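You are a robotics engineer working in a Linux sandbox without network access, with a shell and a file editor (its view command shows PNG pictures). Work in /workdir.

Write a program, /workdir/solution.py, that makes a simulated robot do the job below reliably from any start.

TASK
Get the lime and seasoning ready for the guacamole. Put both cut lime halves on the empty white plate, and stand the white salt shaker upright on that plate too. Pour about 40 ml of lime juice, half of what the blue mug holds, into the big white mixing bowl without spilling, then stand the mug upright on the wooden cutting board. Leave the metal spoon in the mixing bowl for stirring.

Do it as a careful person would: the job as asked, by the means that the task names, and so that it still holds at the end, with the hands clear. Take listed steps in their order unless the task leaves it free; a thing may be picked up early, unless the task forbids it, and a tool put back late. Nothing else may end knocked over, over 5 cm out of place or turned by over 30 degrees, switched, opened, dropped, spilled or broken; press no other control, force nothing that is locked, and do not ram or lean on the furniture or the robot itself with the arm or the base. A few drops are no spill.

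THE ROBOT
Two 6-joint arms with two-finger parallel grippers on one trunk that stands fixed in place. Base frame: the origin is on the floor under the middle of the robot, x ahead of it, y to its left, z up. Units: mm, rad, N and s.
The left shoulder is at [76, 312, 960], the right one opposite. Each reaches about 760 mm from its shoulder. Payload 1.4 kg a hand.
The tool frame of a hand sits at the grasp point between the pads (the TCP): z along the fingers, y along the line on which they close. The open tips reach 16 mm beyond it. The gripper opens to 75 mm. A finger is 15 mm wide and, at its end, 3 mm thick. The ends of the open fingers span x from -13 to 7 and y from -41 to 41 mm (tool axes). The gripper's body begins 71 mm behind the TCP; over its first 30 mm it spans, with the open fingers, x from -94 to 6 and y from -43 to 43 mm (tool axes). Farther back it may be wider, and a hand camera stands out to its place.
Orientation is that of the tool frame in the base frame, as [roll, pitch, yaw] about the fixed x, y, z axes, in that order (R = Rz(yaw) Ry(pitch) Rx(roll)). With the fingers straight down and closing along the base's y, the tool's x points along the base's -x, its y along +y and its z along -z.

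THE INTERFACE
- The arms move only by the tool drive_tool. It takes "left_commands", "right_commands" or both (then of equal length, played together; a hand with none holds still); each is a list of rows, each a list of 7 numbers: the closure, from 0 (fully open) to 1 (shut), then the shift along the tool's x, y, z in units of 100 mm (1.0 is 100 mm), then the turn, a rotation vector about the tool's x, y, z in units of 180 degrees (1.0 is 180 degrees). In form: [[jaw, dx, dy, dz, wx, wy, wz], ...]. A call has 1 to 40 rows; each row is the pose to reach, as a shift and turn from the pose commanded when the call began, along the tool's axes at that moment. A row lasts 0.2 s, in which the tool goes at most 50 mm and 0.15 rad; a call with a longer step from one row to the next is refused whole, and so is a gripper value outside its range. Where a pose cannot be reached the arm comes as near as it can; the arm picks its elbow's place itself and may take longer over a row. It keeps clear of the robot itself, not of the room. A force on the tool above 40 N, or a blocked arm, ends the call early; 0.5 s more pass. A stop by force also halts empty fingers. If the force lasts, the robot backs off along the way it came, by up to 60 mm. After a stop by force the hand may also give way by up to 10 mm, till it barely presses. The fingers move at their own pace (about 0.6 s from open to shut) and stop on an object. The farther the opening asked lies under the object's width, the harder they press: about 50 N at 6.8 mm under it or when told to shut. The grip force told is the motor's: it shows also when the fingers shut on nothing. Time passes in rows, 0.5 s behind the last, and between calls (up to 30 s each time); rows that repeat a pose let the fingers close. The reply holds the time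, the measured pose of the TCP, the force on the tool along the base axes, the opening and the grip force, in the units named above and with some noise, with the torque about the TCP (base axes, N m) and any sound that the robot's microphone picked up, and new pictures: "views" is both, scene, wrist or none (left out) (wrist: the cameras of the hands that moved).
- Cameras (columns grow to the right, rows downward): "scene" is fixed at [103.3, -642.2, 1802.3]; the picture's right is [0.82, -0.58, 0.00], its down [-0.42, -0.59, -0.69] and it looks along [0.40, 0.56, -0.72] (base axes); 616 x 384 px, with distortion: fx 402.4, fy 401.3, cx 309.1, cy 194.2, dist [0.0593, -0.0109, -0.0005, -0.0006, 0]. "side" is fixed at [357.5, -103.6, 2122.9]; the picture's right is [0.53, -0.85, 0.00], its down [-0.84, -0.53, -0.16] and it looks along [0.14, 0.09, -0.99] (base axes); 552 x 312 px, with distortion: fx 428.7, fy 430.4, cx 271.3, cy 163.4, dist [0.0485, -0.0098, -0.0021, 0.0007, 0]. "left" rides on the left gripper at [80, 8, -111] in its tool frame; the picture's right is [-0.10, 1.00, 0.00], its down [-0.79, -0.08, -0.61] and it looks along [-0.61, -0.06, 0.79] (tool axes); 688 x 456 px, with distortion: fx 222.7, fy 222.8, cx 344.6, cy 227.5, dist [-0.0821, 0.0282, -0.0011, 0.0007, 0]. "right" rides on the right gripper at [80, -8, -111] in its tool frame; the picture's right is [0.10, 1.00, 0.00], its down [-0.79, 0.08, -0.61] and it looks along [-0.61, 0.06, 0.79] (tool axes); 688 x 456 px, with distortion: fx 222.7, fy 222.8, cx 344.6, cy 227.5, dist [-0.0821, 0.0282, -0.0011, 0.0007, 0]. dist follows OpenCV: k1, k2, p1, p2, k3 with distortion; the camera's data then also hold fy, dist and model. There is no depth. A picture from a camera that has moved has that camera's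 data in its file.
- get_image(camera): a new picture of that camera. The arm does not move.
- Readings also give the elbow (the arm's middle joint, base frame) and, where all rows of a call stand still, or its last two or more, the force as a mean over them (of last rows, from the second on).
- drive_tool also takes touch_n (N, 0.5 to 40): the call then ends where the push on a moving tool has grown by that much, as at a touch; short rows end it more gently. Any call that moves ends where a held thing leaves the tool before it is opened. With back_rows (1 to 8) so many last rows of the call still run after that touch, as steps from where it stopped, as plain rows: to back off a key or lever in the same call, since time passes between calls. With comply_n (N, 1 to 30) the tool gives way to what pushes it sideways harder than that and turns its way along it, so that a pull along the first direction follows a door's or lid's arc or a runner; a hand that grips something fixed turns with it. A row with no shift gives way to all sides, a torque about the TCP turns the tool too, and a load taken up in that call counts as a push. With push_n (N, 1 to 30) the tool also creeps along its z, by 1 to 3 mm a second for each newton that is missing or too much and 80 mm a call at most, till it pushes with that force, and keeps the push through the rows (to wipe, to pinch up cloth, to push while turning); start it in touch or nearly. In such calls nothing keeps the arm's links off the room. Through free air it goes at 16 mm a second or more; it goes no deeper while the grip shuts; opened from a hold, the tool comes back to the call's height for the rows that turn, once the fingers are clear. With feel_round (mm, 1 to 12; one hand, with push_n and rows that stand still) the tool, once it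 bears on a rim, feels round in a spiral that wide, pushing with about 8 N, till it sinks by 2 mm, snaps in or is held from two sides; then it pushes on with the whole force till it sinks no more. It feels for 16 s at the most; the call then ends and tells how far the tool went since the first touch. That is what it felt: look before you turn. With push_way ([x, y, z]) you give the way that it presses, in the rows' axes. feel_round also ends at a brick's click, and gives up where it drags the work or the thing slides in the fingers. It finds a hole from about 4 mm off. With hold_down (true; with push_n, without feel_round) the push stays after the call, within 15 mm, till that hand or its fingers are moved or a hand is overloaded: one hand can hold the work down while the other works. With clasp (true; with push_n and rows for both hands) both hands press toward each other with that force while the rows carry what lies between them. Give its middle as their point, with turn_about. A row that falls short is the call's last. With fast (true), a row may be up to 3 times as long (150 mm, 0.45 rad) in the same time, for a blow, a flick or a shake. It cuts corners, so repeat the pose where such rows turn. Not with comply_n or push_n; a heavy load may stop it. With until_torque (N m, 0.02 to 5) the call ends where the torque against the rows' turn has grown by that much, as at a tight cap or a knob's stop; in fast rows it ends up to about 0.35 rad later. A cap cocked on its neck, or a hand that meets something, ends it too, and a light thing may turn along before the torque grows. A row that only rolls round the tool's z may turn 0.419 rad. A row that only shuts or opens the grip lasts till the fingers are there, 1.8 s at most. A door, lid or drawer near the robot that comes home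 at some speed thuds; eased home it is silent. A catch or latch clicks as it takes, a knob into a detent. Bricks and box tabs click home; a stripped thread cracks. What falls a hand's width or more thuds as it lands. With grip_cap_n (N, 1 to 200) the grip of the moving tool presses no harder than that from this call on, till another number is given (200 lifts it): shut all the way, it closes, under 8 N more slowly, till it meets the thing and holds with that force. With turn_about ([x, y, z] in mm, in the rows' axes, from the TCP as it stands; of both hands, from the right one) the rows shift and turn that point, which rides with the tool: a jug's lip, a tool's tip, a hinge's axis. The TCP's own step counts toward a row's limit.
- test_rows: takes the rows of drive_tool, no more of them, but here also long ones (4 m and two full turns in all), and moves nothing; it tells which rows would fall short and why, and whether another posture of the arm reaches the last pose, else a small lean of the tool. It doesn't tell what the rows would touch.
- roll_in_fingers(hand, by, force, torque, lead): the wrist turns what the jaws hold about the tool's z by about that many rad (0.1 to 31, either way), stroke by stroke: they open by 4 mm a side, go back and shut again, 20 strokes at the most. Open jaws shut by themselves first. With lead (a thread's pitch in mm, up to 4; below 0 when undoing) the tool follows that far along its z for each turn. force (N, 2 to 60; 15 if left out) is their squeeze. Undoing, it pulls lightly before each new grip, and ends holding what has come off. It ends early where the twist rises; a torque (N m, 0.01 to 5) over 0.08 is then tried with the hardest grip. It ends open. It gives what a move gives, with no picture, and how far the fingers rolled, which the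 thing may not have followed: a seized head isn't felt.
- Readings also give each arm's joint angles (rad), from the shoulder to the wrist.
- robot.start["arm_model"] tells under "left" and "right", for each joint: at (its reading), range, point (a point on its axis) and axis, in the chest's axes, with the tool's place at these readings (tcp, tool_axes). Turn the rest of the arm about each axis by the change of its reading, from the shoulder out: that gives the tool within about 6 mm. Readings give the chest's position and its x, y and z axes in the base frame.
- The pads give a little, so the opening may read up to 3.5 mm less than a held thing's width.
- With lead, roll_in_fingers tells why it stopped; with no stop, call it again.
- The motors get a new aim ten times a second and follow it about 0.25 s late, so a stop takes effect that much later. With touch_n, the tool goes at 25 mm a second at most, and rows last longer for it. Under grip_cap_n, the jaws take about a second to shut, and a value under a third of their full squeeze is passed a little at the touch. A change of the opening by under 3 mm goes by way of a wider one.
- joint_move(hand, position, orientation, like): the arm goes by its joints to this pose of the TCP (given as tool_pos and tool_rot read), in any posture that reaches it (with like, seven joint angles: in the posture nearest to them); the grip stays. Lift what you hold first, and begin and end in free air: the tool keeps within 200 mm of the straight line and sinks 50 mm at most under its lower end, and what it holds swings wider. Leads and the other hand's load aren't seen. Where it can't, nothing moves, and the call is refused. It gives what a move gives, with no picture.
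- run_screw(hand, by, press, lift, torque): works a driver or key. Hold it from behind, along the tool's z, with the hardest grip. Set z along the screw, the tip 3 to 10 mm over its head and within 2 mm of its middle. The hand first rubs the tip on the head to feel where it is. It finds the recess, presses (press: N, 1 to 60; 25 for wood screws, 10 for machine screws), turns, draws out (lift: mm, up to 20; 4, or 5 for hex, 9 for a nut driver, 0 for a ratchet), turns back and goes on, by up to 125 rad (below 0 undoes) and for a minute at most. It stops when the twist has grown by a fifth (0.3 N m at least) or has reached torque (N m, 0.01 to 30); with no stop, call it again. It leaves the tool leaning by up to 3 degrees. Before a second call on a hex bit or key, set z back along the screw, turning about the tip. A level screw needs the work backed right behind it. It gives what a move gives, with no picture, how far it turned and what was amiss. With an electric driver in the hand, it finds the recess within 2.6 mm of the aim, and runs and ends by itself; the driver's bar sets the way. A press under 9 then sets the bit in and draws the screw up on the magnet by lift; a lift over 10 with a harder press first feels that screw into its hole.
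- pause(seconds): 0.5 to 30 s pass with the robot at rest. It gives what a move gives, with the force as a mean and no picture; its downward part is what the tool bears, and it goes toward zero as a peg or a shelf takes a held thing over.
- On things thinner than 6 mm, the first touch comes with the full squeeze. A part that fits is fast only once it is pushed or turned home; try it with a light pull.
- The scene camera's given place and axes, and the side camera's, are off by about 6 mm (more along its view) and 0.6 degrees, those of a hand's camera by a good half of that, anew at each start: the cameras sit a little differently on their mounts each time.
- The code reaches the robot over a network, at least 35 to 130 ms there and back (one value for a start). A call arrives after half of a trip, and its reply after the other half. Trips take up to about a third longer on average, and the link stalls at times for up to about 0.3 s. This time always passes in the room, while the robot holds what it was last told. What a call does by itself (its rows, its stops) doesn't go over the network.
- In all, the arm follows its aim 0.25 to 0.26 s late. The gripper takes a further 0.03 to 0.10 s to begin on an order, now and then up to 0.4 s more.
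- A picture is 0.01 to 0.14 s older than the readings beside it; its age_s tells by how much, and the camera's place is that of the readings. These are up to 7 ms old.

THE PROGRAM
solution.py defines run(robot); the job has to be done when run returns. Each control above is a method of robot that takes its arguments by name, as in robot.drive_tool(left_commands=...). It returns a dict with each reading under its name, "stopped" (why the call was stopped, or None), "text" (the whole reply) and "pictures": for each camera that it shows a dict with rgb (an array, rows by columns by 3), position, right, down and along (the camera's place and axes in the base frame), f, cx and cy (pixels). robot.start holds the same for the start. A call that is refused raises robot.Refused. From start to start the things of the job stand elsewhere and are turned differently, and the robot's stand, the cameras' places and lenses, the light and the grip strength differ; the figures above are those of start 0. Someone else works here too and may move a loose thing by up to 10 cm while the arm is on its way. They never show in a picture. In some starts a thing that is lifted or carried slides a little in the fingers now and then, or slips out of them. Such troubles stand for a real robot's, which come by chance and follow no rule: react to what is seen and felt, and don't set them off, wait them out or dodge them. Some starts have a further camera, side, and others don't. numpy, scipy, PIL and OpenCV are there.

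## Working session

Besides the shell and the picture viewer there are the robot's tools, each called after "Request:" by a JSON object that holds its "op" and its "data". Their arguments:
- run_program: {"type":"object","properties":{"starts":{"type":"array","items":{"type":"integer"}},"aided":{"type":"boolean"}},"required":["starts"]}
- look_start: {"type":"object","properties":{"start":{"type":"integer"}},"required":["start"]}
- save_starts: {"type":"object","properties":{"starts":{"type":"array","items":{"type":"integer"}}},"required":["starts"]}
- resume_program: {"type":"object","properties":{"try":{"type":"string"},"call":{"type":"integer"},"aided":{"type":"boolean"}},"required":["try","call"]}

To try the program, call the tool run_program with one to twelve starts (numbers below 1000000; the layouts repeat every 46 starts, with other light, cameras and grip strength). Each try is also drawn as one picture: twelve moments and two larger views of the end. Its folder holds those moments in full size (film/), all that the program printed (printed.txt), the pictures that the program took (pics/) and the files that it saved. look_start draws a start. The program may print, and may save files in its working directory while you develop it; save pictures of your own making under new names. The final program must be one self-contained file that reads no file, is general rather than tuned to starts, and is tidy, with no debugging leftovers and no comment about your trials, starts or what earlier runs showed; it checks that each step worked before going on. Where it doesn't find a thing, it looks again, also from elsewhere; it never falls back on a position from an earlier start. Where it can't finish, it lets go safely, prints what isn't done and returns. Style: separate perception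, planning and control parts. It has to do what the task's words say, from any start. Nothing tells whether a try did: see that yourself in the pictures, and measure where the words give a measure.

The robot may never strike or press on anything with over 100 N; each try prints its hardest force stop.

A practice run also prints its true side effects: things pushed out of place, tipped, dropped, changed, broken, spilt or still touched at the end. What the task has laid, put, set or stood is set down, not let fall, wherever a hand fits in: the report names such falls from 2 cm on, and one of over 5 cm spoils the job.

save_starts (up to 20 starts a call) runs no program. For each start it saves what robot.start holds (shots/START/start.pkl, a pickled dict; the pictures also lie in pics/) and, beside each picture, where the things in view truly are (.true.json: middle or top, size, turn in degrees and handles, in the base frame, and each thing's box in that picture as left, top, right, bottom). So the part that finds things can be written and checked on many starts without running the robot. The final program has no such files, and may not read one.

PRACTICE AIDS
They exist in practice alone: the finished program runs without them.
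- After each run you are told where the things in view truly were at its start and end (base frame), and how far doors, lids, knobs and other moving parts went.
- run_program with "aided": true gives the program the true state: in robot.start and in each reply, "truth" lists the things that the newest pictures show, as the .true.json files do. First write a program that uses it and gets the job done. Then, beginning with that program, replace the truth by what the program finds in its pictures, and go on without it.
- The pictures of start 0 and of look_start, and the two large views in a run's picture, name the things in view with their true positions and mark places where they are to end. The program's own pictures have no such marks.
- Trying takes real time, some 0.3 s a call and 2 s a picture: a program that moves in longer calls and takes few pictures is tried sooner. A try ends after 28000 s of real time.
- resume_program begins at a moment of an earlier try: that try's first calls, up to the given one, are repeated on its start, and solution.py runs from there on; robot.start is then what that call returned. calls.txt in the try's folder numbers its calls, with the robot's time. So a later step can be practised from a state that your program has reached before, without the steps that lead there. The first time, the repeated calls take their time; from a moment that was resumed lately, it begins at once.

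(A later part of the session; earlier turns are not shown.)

Request:
{"op": "run_program", "data": {"starts": [310,311,312,313,315,316,317,318,319,320]}}

```text
start 310: the program ran to its end; ended at 264 s after 172 calls; force stops 0; side effects: none; picture: runs/044_start310/film.png
truly, at the start (base frame, mm): lime half middle [618.0, -84.0, 948.0], turned -180.0 degrees; side plate top [670.0, -315.0, 921.0], turned -180.0 degrees; lime half middle [554.0, -78.0, 948.0], turned -140.0 degrees; salt shaker middle [712.0, -119.0, 980.0], turned -102.0 degrees; mug middle [506.0, 158.0, 982.0], turned 125.0 degrees; mixing bowl middle [710.0, 90.0, 983.0], turned 180.0 degrees; cutting board top [624.0, 60.0, 935.0], turned 180.0 degrees; spoon middle [630.0, 260.0, 944.0], turned 0.0 degrees; red onion middle [430.0, 700.0, 948.0], turned 180.0 degrees; side plate middle [670.0, -315.0, 925.0], turned -180.0 degrees; dishwasher power button middle [412.0, 170.0, 825.0], slid to -0.0 (shut 0.0, open 2.0); dishwasher start button middle [412.0, 110.0, 825.0], slid to -0.0 (shut 0.0, open 2.0); cutlery drawer middle [517.0, 665.0, 752.0], slid to 0.0 (shut 0.0, open 360.0); dishwasher door middle [443.0, -78.0, 524.0], turned to -0.0 degrees (shut 0.0, open 88.0); cilantro bunch middle [429.0, 847.0, 953.0], turned 180.0 degrees
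truly, at the end (base frame, mm): lime half middle [690.0, -293.0, 935.0], turned 157.0 degrees; side plate top [670.0, -315.0, 921.0], turned -180.0 degrees; lime half middle [636.0, -315.0, 935.0], turned -162.0 degrees; salt shaker middle [680.0, -342.0, 967.0], turned -124.0 degrees; mug middle [514.0, -98.0, 982.0], turned 141.0 degrees; mixing bowl middle [710.0, 90.0, 983.0], turned -180.0 degrees; cutting board top [624.0, 60.0, 935.0], turned 180.0 degrees; spoon middle [653.0, 140.0, 1007.0], turned -47.0 degrees; red onion middle [430.0, 700.0, 948.0], turned 180.0 degrees; dishwasher power button middle [412.0, 170.0, 825.0], slid to -0.0 (shut 0.0, open 2.0); dishwasher start button middle [412.0, 110.0, 825.0], slid to -0.0 (shut 0.0, open 2.0)
truly, parts that move: dishwasher power button slides from 0 (shut) to 2 (open) mm: -0 at the start, -0 to -0 on the way, -0 at the end; dishwasher start button slides from 0 (shut) to 2 (open) mm: -0 at the start, -0 to -0 on the way, -0 at the end; cutlery drawer slides from 0 (shut) to 360 (open) mm: 0 at the start, 0 to 0 on the way, 0 at the end; dishwasher door turns from 0 (shut) to 88 (open) degrees: -0 at the start, -0 to -0 on the way, -0 at the end; kettle switch turns from 0 (shut) to 14 (open) degrees: 0 at the start, 0 to 0 on the way, 0 at the end; tea box lid turns from 0 (shut) to 100 (open) degrees: -0 at the start, -0 to -0 on the way, -0 at the end; kettle lid turns from 0 (shut) to 82 (open) degrees: -0 at the start, -0 to -0 on the way, -0 at the end
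All is done.

start 311: the program ran to its end; ended at 316 s after 195 calls; force stops 0; side effects: none; picture: runs/044_start311/film.png
truly, at the start (base frame, mm): lime half middle [618.0, 116.0, 948.0], turned -180.0 degrees; side plate top [607.0, -152.0, 921.0], turned 68.0 degrees; lime half middle [554.0, 122.0, 948.0], turned -140.0 degrees; salt shaker middle [724.0, 115.0, 980.0], turned 168.0 degrees; mug middle [515.0, 220.0, 982.0], turned 177.0 degrees; mixing bowl middle [710.0, 290.0, 983.0], turned 180.0 degrees; cutting board top [624.0, 260.0, 935.0], turned 180.0 degrees; spoon middle [489.0, 419.0, 944.0], turned -51.0 degrees; dishwasher start button middle [412.0, 310.0, 825.0], slid to -0.0 (shut 0.0, open 2.0); dishwasher power button middle [412.0, 370.0, 825.0], slid to -0.0 (shut 0.0, open 2.0); cutting board middle [624.0, 260.0, 925.0], turned -179.0 degrees; side plate middle [607.0, -152.0, 925.0], turned 68.0 degrees; dishwasher door middle [443.0, 122.0, 524.0], turned to -0.0 degrees (shut 0.0, open 88.0)
truly, at the end (base frame, mm): lime half middle [637.0, -163.0, 935.0], turned 97.0 degrees; side plate top [607.0, -152.0, 921.0], turned 68.0 degrees; lime half middle [575.0, -167.0, 935.0], turned -140.0 degrees; salt shaker middle [608.0, -126.0, 967.0], turned 145.0 degrees; mug middle [514.0, 65.0, 982.0], turned 156.0 degrees; mixing bowl middle [710.0, 290.0, 983.0], turned 180.0 degrees; cutting board top [624.0, 260.0, 935.0], turned -180.0 degrees; spoon middle [635.0, 257.0, 1010.0], turned 27.0 degrees; dishwasher power button middle [412.0, 370.0, 825.0], slid to -0.0 (shut 0.0, open 2.0); dishwasher start button middle [412.0, 310.0, 825.0], slid to -0.0 (shut 0.0, open 2.0); cutting board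 middle [624.0, 261.0, 925.0], turned -179.0 degrees
truly, parts that move: dishwasher start button slides from 0 (shut) to 2 (open) mm: -0 at the start, -0 to -0 on the way, -0 at the end; dishwasher power button slides from 0 (shut) to 2 (open) mm: -0 at the start, -0 to -0 on the way, -0 at the end; dishwasher door turns from 0 (shut) to 88 (open) degrees: -0 at the start, -0 to -0 on the way, -0 at the end; kettle switch turns from 0 (shut) to 14 (open) degrees: 0 at the start, 0 to 0 on the way, 0 at the end; tea box lid turns from 0 (shut) to 100 (open) degrees: -0 at the start, -0 to -0 on the way, -0 at the end; kettle lid turns from 0 (shut) to 82 (open) degrees: -0 at the start, -0 to -0 on the way, -0 at the end
All is done.

start 312: the program ran to its end; ended at 277 s after 173 calls; force stops 0; side effects: none; picture: runs/044_start312/film.png
truly, at the start (base frame, mm): lime half middle [568.0, 166.0, 948.0], turned -180.0 degrees; side plate top [514.0, -100.0, 921.0], turned 90.0 degrees; lime half middle [504.0, 172.0, 948.0], turned -140.0 degrees; salt shaker middle [741.0, 163.0, 980.0], turned -99.0 degrees; mug middle [437.0, 405.0, 982.0], turned -161.0 degrees; mixing bowl middle [660.0, 340.0, 983.0], turned 180.0 degrees; cutting board top [574.0, 310.0, 935.0], turned 180.0 degrees; spoon middle [611.0, 520.0, 944.0], turned -4.0 degrees; dishwasher power button middle [362.0, 420.0, 825.0], slid to -0.0 (shut 0.0, open 2.0); dishwasher start button middle [362.0, 360.0, 825.0], slid to -0.0 (shut 0.0, open 2.0); side plate middle [514.0, -100.0, 925.0], turned 90.0 degrees; cutting board middle [574.0, 310.0, 925.0], turned -179.0 degrees; food tub middle [672.0, -455.0, 835.0], turned -170.0 degrees; red plate middle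 [670.0, -455.0, 771.0], turned -180.0 degrees; dish towel middle [352.0, -551.0, 555.0]
truly, at the end (base frame, mm): lime half middle [547.0, -100.0, 935.0], turned 157.0 degrees; side plate top [514.0, -100.0, 921.0], turned 90.0 degrees; lime half middle [490.0, -76.0, 935.0], turned -170.0 degrees; salt shaker middle [504.0, -127.0, 967.0], turned -121.0 degrees; mug middle [461.0, 108.0, 982.0], turned -161.0 degrees; mixing bowl middle [660.0, 340.0, 983.0], turned 180.0 degrees; cutting board top [574.0, 310.0, 935.0], turned -180.0 degrees; spoon middle [632.0, 303.0, 998.0], turned 57.0 degrees; dishwasher start button middle [362.0, 360.0, 825.0], slid to -0.0 (shut 0.0, open 2.0); dishwasher power button middle [362.0, 420.0, 825.0], slid to -0.0 (shut 0.0, open 2.0); cutting board middle [574.0, 311.0, 925.0], turned -179.0 degrees; side plate middle [514.0, -100.0, 925.0], turned 90.0 degrees
truly, parts that move: dishwasher power button slides from 0 (shut) to 2 (open) mm: -0 at the start, -0 to -0 on the way, -0 at the end; dishwasher start button slides from 0 (shut) to 2 (open) mm: -0 at the start, -0 to -0 on the way, -0 at the end; kettle switch turns from 0 (shut) to 14 (open) degrees: 0 at the start, 0 to 0 on the way, 0 at the end; kettle lid turns from 0 (shut) to 82 (open) degrees: -0 at the start, -0 to -0 on the way, -0 at the end; tea box lid turns from 0 (shut) to 100 (open) degrees: -0 at the start, -0 to -0 on the way, -0 at the end
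All is done.

start 313: the program ran to its end; ended at 266 s after 166 calls; force stops 0; side effects: none; picture: runs/044_start313/film.png
truly, at the start (base frame, mm): lime half middle [618.0, 16.0, 948.0], turned -180.0 degrees; side plate top [670.0, -215.0, 921.0], turned -180.0 degrees; lime half middle [554.0, 22.0, 948.0], turned -140.0 degrees; salt shaker middle [697.0, 32.0, 980.0], turned -85.0 degrees; mug middle [509.0, 228.0, 982.0], turned 165.0 degrees; mixing bowl middle [710.0, 190.0, 983.0], turned 180.0 degrees; cutting board top [624.0, 160.0, 935.0], turned 180.0 degrees; spoon middle [633.0, 378.0, 944.0], turned 16.0 degrees; dishwasher power button middle [412.0, 270.0, 825.0], slid to -0.0 (shut 0.0, open 2.0); cutting board middle [624.0, 160.0, 925.0], turned -179.0 degrees; side plate middle [670.0, -215.0, 925.0], turned -180.0 degrees
truly, at the end (base frame, mm): lime half middle [684.0, -176.0, 935.0], turned 159.0 degrees; side plate top [670.0, -215.0, 921.0], turned -180.0 degrees; lime half middle [636.0, -214.0, 935.0], turned -171.0 degrees; salt shaker middle [691.0, -235.0, 967.0], turned -93.0 degrees; mug middle [518.0, 2.0, 982.0], turned 152.0 degrees; mixing bowl middle [710.0, 190.0, 983.0], turned 180.0 degrees; cutting board top [624.0, 160.0, 935.0], turned -180.0 degrees; spoon middle [647.0, 234.0, 1009.0], turned -38.0 degrees; dishwasher power button middle [412.0, 270.0, 825.0], slid to -0.0 (shut 0.0, open 2.0); dishwasher start button middle [412.0, 210.0, 825.0], slid to -0.0 (shut 0.0, open 2.0)
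truly, parts that move: dishwasher power button slides from 0 (shut) to 2 (open) mm: -0 at the start, -0 to -0 on the way, -0 at the end; dishwasher start button slides from 0 (shut) to 2 (open) mm: -0 at the start, -0 to -0 on the way, -0 at the end; kettle switch turns from 0 (shut) to 14 (open) degrees: 0 at the start, 0 to 0 on the way, 0 at the end; tea box lid turns from 0 (shut) to 100 (open) degrees: -0 at the start, -0 to -0 on the way, -0 at the end; kettle lid turns from 0 (shut) to 82 (open) degrees: -0 at the start, -0 to -0 on the way, -0 at the end
All is done.

start 315: the program ran to its end; ended at 315 s after 197 calls; force stops 0; side effects: none; picture: runs/044_start315/film.png
truly, at the start (base frame, mm): lime half middle [618.0, -84.0, 948.0], turned -180.0 degrees; side plate top [593.0, -326.0, 921.0], turned -176.0 degrees; lime half middle [554.0, -78.0, 948.0], turned -140.0 degrees; salt shaker middle [606.0, -156.0, 980.0], turned 77.0 degrees; mug middle [509.0, 122.0, 982.0], turned -135.0 degrees; mixing bowl middle [710.0, 90.0, 983.0], turned 180.0 degrees; cutting board top [624.0, 60.0, 935.0], turned 180.0 degrees; spoon middle [609.0, 293.0, 944.0], turned -1.0 degrees; side plate middle [593.0, -326.0, 925.0], turned -176.0 degrees; red onion middle [430.0, 700.0, 948.0], turned 180.0 degrees; dishwasher power button middle [412.0, 170.0, 825.0], slid to -0.0 (shut 0.0, open 2.0); dishwasher start button middle [412.0, 110.0, 825.0], slid to -0.0 (shut 0.0, open 2.0); dishwasher door middle [443.0, -78.0, 524.0], turned to -0.0 degrees (shut 0.0, open 88.0); cutlery drawer middle [517.0, 665.0, 752.0], slid to 0.0 (shut 0.0, open 360.0)
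truly, at the end (base frame, mm): lime half middle [603.0, -355.0, 935.0], turned 172.0 degrees; side plate top [593.0, -326.0, 921.0], turned -176.0 degrees; lime half middle [556.0, -326.0, 935.0], turned -162.0 degrees; salt shaker middle [605.0, -300.0, 967.0], turned 47.0 degrees; mug middle [512.0, -66.0, 982.0], turned 132.0 degrees; mixing bowl middle [710.0, 90.0, 983.0], turned 180.0 degrees; cutting board top [624.0, 60.0, 935.0], turned -180.0 degrees; spoon middle [638.0, 122.0, 1009.0], turned -26.0 degrees; side plate middle [593.0, -326.0, 925.0], turned -176.0 degrees; dishwasher power button middle [412.0, 170.0, 825.0], slid to -0.0 (shut 0.0, open 2.0); red onion middle [430.0, 700.0, 948.0], turned 180.0 degrees; dishwasher start button middle [412.0, 110.0, 825.0], slid to -0.0 (shut 0.0, open 2.0)
truly, parts that move: dishwasher power button slides from 0 (shut) to 2 (open) mm: -0 at the start, -0 to -0 on the way, -0 at the end; dishwasher start button slides from 0 (shut) to 2 (open) mm: -0 at the start, -0 to -0 on the way, -0 at the end; dishwasher door turns from 0 (shut) to 88 (open) degrees: -0 at the start, -0 to -0 on the way, -0 at the end; cutlery drawer slides from 0 (shut) to 360 (open) mm: 0 at the start, 0 to 0 on the way, 0 at the end; kettle switch turns from 0 (shut) to 14 (open) degrees: 0 at the start, 0 to 0 on the way, 0 at the end; kettle lid turns from 0 (shut) to 82 (open) degrees: -0 at the start, -0 to -0 on the way, -0 at the end; tea box lid turns from 0 (shut) to 100 (open) degrees: -0 at the start, -0 to -0 on the way, -0 at the end
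All is done.

start 316: the program ran to its end; ended at 282 s after 177 calls; force stops 0; side effects: none; picture: runs/044_start316/film.png
truly, at the start (base frame, mm): lime half middle [518.0, 16.0, 948.0], turned -180.0 degrees; side plate top [570.0, -215.0, 921.0], turned -180.0 degrees; lime half middle [454.0, 22.0, 948.0], turned -140.0 degrees; salt shaker middle [595.0, 42.0, 980.0], turned 3.0 degrees; mug middle [374.0, 161.0, 982.0], turned 93.0 degrees; mixing bowl middle [610.0, 190.0, 983.0], turned 180.0 degrees; cutting board top [524.0, 160.0, 935.0], turned 180.0 degrees; spoon middle [544.0, 365.0, 944.0], turned -18.0 degrees; dishwasher power button middle [312.0, 270.0, 825.0], slid to -0.0 (shut 0.0, open 2.0); dishwasher start button middle [312.0, 210.0, 825.0], slid to -0.0 (shut 0.0, open 2.0); cutting board middle [524.0, 160.0, 925.0], turned -179.0 degrees; fork middle [565.0, 555.0, 926.0], turned -3.0 degrees; kettle switch middle [707.0, 388.0, 953.0], turned to 0.0 degrees (shut 0.0, open 14.0); side plate middle [570.0, -215.0, 925.0], turned -180.0 degrees; food tub middle [622.0, -605.0, 835.0], turned -170.0 degrees
truly, at the end (base frame, mm): lime half middle [593.0, -194.0, 935.0], turned -173.0 degrees; side plate top [570.0, -215.0, 921.0], turned -180.0 degrees; lime half middle [536.0, -215.0, 935.0], turned -170.0 degrees; salt shaker middle [581.0, -244.0, 967.0], turned -42.0 degrees; mug middle [413.0, 3.0, 982.0], turned 142.0 degrees; mixing bowl middle [610.0, 190.0, 983.0], turned -180.0 degrees; cutting board top [524.0, 160.0, 935.0], turned 180.0 degrees; spoon middle [590.0, 230.0, 997.0], turned -66.0 degrees; dishwasher power button middle [312.0, 270.0, 825.0], slid to -0.0 (shut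 0.0, open 2.0); dishwasher start button middle [312.0, 210.0, 825.0], slid to -0.0 (shut 0.0, open 2.0); cutting board middle [524.0, 161.0, 925.0], turned -179.0 degrees; side plate middle [570.0, -215.0, 925.0], turned -180.0 degrees; fork middle [565.0, 555.0, 926.0], turned -3.0 degrees
truly, parts that move: dishwasher power button slides from 0 (shut) to 2 (open) mm: -0 at the start, -0 to -0 on the way, -0 at the end; dishwasher start button slides from 0 (shut) to 2 (open) mm: -0 at the start, -0 to -0 on the way, -0 at the end; kettle switch turns from 0 (shut) to 14 (open) degrees: 0 at the start, 0 to 0 on the way, 0 at the end; kettle lid turns from 0 (shut) to 82 (open) degrees: -0 at the start, -0 to -0 on the way, -0 at the end; tea box lid turns from 0 (shut) to 100 (open) degrees: -0 at the start, -0 to -0 on the way, -0 at the end
All is done.

start 317: the program ran to its end; ended at 326 s after 199 calls; force stops 0; side effects: none; picture: runs/044_start317/film.png
truly, at the start (base frame, mm): lime half middle [618.0, -84.0, 948.0], turned -180.0 degrees; side plate top [611.0, -350.0, 921.0], turned -11.0 degrees; lime half middle [554.0, -78.0, 948.0], turned -140.0 degrees; salt shaker middle [711.0, -128.0, 980.0], turned -98.0 degrees; mug middle [516.0, 119.0, 982.0], turned -79.0 degrees; mixing bowl middle [710.0, 90.0, 983.0], turned 180.0 degrees; cutting board top [624.0, 60.0, 935.0], turned 180.0 degrees; spoon middle [562.0, 295.0, 944.0], turned -4.0 degrees; side plate middle [611.0, -350.0, 925.0], turned -11.0 degrees; red onion middle [430.0, 700.0, 948.0], turned 180.0 degrees; dishwasher power button middle [412.0, 170.0, 825.0], slid to -0.0 (shut 0.0, open 2.0); dishwasher start button middle [412.0,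 110.0, 825.0], slid to -0.0 (shut 0.0, open 2.0); dishwasher door middle [443.0, -78.0, 524.0], turned to -0.0 degrees (shut 0.0, open 88.0); cutlery drawer middle [517.0, 665.0, 752.0], slid to 0.0 (shut 0.0, open 360.0); cilantro bunch middle [429.0, 847.0, 953.0], turned 180.0 degrees
truly, at the end (base frame, mm): lime half middle [634.0, -372.0, 935.0], turned 110.0 degrees; side plate top [611.0, -350.0, 921.0], turned -11.0 degrees; lime half middle [576.0, -350.0, 935.0], turned -163.0 degrees; salt shaker middle [622.0, -323.0, 967.0], turned -128.0 degrees; mug middle [512.0, -100.0, 982.0], turned 144.0 degrees; mixing bowl middle [710.0, 90.0, 983.0], turned -180.0 degrees; cutting board top [624.0, 60.0, 935.0], turned 180.0 degrees; spoon middle [633.0, 90.0, 1008.0], turned 5.0 degrees; red onion middle [430.0, 700.0, 948.0], turned 180.0 degrees; dishwasher power button middle [412.0, 170.0, 825.0], slid to -0.0 (shut 0.0, open 2.0); side plate middle [611.0, -350.0, 925.0], turned -11.0 degrees; dishwasher start button middle [412.0, 110.0, 825.0], slid to -0.0 (shut 0.0, open 2.0)
truly, parts that move: dishwasher power button slides from 0 (shut) to 2 (open) mm: -0 at the start, -0 to -0 on the way, -0 at the end; dishwasher start button slides from 0 (shut) to 2 (open) mm: -0 at the start, -0 to -0 on the way, -0 at the end; dishwasher door turns from 0 (shut) to 88 (open) degrees: -0 at the start, -0 to -0 on the way, -0 at the end; cutlery drawer slides from 0 (shut) to 360 (open) mm: 0 at the start, 0 to 0 on the way, 0 at the end; kettle switch turns from 0 (shut) to 14 (open) degrees: 0 at the start, 0 to 0 on the way, 0 at the end; kettle lid turns from 0 (shut) to 82 (open) degrees: -0 at the start, -0 to -0 on the way, -0 at the end; tea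 box lid turns from 0 (shut) to 100 (open) degrees: -0 at the start, -0 to -0 on the way, -0 at the end
All is done.

start 318: the program ran to its end; ended at 442 s after 274 calls; force stops 0; side effects: none; picture: runs/044_start318/film.png
truly, at the start (base frame, mm): lime half middle [618.0, -184.0, 948.0], turned -180.0 degrees; side plate top [656.0, -456.0, 921.0], turned 177.0 degrees; lime half middle [554.0, -178.0, 948.0], turned -140.0 degrees; salt shaker middle [717.0, -162.0, 980.0], turned 94.0 degrees; mug middle [490.0, 34.0, 982.0], turned 45.0 degrees; mixing bowl middle [710.0, -10.0, 983.0], turned 180.0 degrees; cutting board top [624.0, -40.0, 935.0], turned 180.0 degrees; spoon middle [585.0, 191.0, 944.0], turned -6.0 degrees; red onion middle [430.0, 600.0, 948.0], turned 180.0 degrees; dishwasher start button middle [412.0, 10.0, 825.0], slid to -0.0 (shut 0.0, open 2.0); cilantro bunch middle [429.0, 747.0, 953.0], turned 180.0 degrees; side plate middle [656.0, -456.0, 925.0], turned 177.0 degrees; dishwasher power button middle [412.0, 70.0, 825.0], slid to -0.0 (shut 0.0, open 2.0); dishwasher door middle [443.0, -178.0, 524.0], turned to -0.0 degrees (shut 0.0, open 88.0); cutlery drawer middle [517.0, 565.0, 752.0], slid to 0.0 (shut 0.0, open 360.0); cutting board middle [624.0, -40.0, 925.0], turned -179.0 degrees
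truly, at the end (base frame, mm): lime half middle [666.0, -487.0, 935.0], turned 136.0 degrees; side plate top [656.0, -456.0, 921.0], turned 177.0 degrees; lime half middle [625.0, -442.0, 935.0], turned -177.0 degrees; salt shaker middle [674.0, -436.0, 967.0], turned 37.0 degrees; mug middle [523.0, -165.0, 982.0], turned 114.0 degrees; mixing bowl middle [710.0, -10.0, 983.0], turned 180.0 degrees; cutting board top [624.0, -40.0, 935.0], turned 180.0 degrees; spoon middle [653.0, 45.0, 1009.0], turned -46.0 degrees; red onion middle [430.0, 600.0, 948.0], turned 180.0 degrees
truly, parts that move: dishwasher start button slides from 0 (shut) to 2 (open) mm: -0 at the start, -0 to -0 on the way, -0 at the end; dishwasher power button slides from 0 (shut) to 2 (open) mm: -0 at the start, -0 to -0 on the way, -0 at the end; dishwasher door turns from 0 (shut) to 88 (open) degrees: -0 at the start, -0 to -0 on the way, -0 at the end; cutlery drawer slides from 0 (shut) to 360 (open) mm: 0 at the start, 0 to 0 on the way, 0 at the end; kettle switch turns from 0 (shut) to 14 (open) degrees: 0 at the start, 0 to 0 on the way, 0 at the end; tea box lid turns from 0 (shut) to 100 (open) degrees: -0 at the start, -0 to -0 on the way, -0 at the end; kettle lid turns from 0 (shut) to 82 (open) degrees: -0 at the start, -0 to -0 on the way, -0 at the end
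Trouble: the right arm was stopped: stopped in row 9 (right hand): the held thing left the tool; the commanded pose is now the measured one
Trouble: the left arm was stopped: stopped in row 33 (left hand): the arm was blocked; the commanded pose is now the measured one
All is done.

start 319: the program ran to its end; ended at 412 s after 255 calls; force stops 0; side effects: none; picture: runs/044_start319/film.png
truly, at the start (base frame, mm): lime half middle [568.0, 66.0, 948.0], turned -180.0 degrees; side plate top [592.0, -189.0, 921.0], turned -100.0 degrees; lime half middle [504.0, 72.0, 948.0], turned -140.0 degrees; salt shaker middle [715.0, 66.0, 980.0], turned -96.0 degrees; mug middle [445.0, 302.0, 982.0], turned -94.0 degrees; mixing bowl middle [660.0, 240.0, 983.0], turned 180.0 degrees; cutting board top [574.0, 210.0, 935.0], turned 180.0 degrees; spoon middle [579.0, 426.0, 944.0], turned -167.0 degrees; side plate middle [592.0, -189.0, 925.0], turned -100.0 degrees; dishwasher start button middle [362.0, 260.0, 825.0], slid to -0.0 (shut 0.0, open 2.0); cutting board middle [574.0, 210.0, 925.0], turned -179.0 degrees; red onion middle [380.0, 850.0, 948.0], turned 180.0 degrees; fork middle [615.0, 605.0, 926.0], turned -3.0 degrees; food tub middle [672.0, -555.0, 835.0], turned -170.0 degrees
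truly, at the end (base frame, mm): lime half middle [613.0, -168.0, 935.0], turned -173.0 degrees; side plate top [592.0, -189.0, 921.0], turned -100.0 degrees; lime half middle [557.0, -190.0, 935.0], turned -163.0 degrees; salt shaker middle [604.0, -214.0, 967.0], turned -155.0 degrees; mug middle [462.0, 21.0, 982.0], turned 140.0 degrees; mixing bowl middle [660.0, 240.0, 983.0], turned 180.0 degrees; cutting board top [574.0, 210.0, 935.0], turned 180.0 degrees; spoon middle [725.0, 201.0, 1008.0], turned 150.0 degrees; dishwasher power button middle [362.0, 320.0, 825.0], slid to -0.0 (shut 0.0, open 2.0); dishwasher start button middle [362.0, 260.0, 825.0], slid to -0.0 (shut 0.0, open 2.0); cutting board middle [574.0, 210.0, 925.0], turned -179.0 degrees; side plate middle [592.0, -189.0, 925.0], turned -100.0 degrees
truly, parts that move: dishwasher start button slides from 0 (shut) to 2 (open) mm: -0 at the start, -0 to -0 on the way, -0 at the end; dishwasher power button slides from 0 (shut) to 2 (open) mm: -0 at the start, -0 to -0 on the way, -0 at the end; kettle switch turns from 0 (shut) to 14 (open) degrees: 0 at the start, 0 to 0 on the way, 0 at the end; kettle lid turns from 0 (shut) to 82 (open) degrees: -0 at the start, -0 to -0 on the way, -0 at the end; tea box lid turns from 0 (shut) to 100 (open) degrees: -0 at the start, -0 to -0 on the way, -0 at the end
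Trouble: the mug has swung in the fingers
All is done.

start 320: the program ran to its end; ended at 320 s after 219 calls; force stops 0; side effects: spoon is still touched; picture: runs/044_start320/film.png
truly, at the start (base frame, mm): lime half middle [618.0, -134.0, 948.0], turned -180.0 degrees; side plate top [650.0, -411.0, 921.0], turned -95.0 degrees; lime half middle [554.0, -128.0, 948.0], turned -140.0 degrees; salt shaker middle [715.0, -133.0, 980.0], turned -173.0 degrees; mug middle [508.0, 77.0, 982.0], turned -92.0 degrees; mixing bowl middle [710.0, 40.0, 983.0], turned 180.0 degrees; cutting board top [624.0, 10.0, 935.0], turned 180.0 degrees; spoon middle [633.0, 218.0, 944.0], turned -179.0 degrees; red onion middle [430.0, 650.0, 948.0], turned 180.0 degrees; side plate middle [650.0, -411.0, 925.0], turned -95.0 degrees; dishwasher start button middle [412.0, 60.0, 825.0], slid to -0.0 (shut 0.0, open 2.0); cilantro bunch middle [429.0, 797.0, 953.0], turned 180.0 degrees; dishwasher door middle [443.0, -128.0, 524.0], turned to -0.0 degrees (shut 0.0, open 88.0); cutlery drawer middle [517.0, 615.0, 752.0], slid to 0.0 (shut 0.0, open 360.0); dishwasher power button middle [412.0, 120.0, 825.0], slid to -0.0 (shut 0.0, open 2.0); cutting board middle [624.0, 10.0, 925.0], turned -179.0 degrees
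truly, at the end (base frame, mm): lime half middle [669.0, -389.0, 935.0], turned 165.0 degrees; side plate top [650.0, -411.0, 921.0], turned -95.0 degrees; lime half middle [614.0, -397.0, 935.0], turned 175.0 degrees; salt shaker middle [651.0, -438.0, 967.0], turned 157.0 degrees; mug middle [516.0, -116.0, 982.0], turned 133.0 degrees; mixing bowl middle [710.0, 40.0, 983.0], turned -180.0 degrees; cutting board top [624.0, 10.0, 935.0], turned -180.0 degrees; spoon middle [566.0, 182.0, 1007.0], turned -171.0 degrees; cutting board middle [624.0, 11.0, 925.0], turned -179.0 degrees; dishwasher power button middle [412.0, 120.0, 825.0], slid to -0.0 (shut 0.0, open 2.0); dishwasher start button middle [412.0, 60.0, 825.0], slid to -0.0 (shut 0.0, open 2.0); kettle switch middle [807.0, 238.0, 953.0], turned to 0.0 degrees (shut 0.0, open 14.0); fork middle [665.0, 405.0, 926.0], turned -3.0 degrees; electric kettle middle [899.0, 205.0, 1025.0], turned -120.0 degrees; honey bottle middle [870.0, -22.0, 981.0], turned 55.0 degrees; kettle lid middle [917.0, 236.0, 1110.0], turned to -0.0 degrees (shut 0.0, open 82.0)
truly, parts that move: dishwasher start button slides from 0 (shut) to 2 (open) mm: -0 at the start, -0 to -0 on the way, -0 at the end; dishwasher door turns from 0 (shut) to 88 (open) degrees: -0 at the start, -0 to -0 on the way, -0 at the end; cutlery drawer slides from 0 (shut) to 360 (open) mm: 0 at the start, 0 to 0 on the way, 0 at the end; dishwasher power button slides from 0 (shut) to 2 (open) mm: -0 at the start, -0 to -0 on the way, -0 at the end; kettle switch turns from 0 (shut) to 14 (open) degrees: 0 at the start, 0 to 0 on the way, 0 at the end; kettle lid turns from 0 (shut) to 82 (open) degrees: -0 at the start, -0 to -0 on the way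, -0 at the end; tea box lid turns from 0 (shut) to 100 (open) degrees: -0 at the start, -0 to -0 on the way, -0 at the end
Trouble: there is no place for the spoon in reach
Trouble: there is no place for the spoon in reach
Trouble: there is no place for the spoon in reach
Trouble: there is no place for the spoon in reach
Trouble: there is no place for the spoon in reach
Trouble: there is no place for the spoon in reach
Trouble: there is no place for the spoon in reach
Trouble: there is no place for the spoon in reach
Trouble: there is no place for the spoon in reach
Trouble: there is no place for the spoon in reach
Trouble: there is no place for the spoon in reach
Trouble: there is no place for the spoon in reach
Not done: the spoon in the bowl
```

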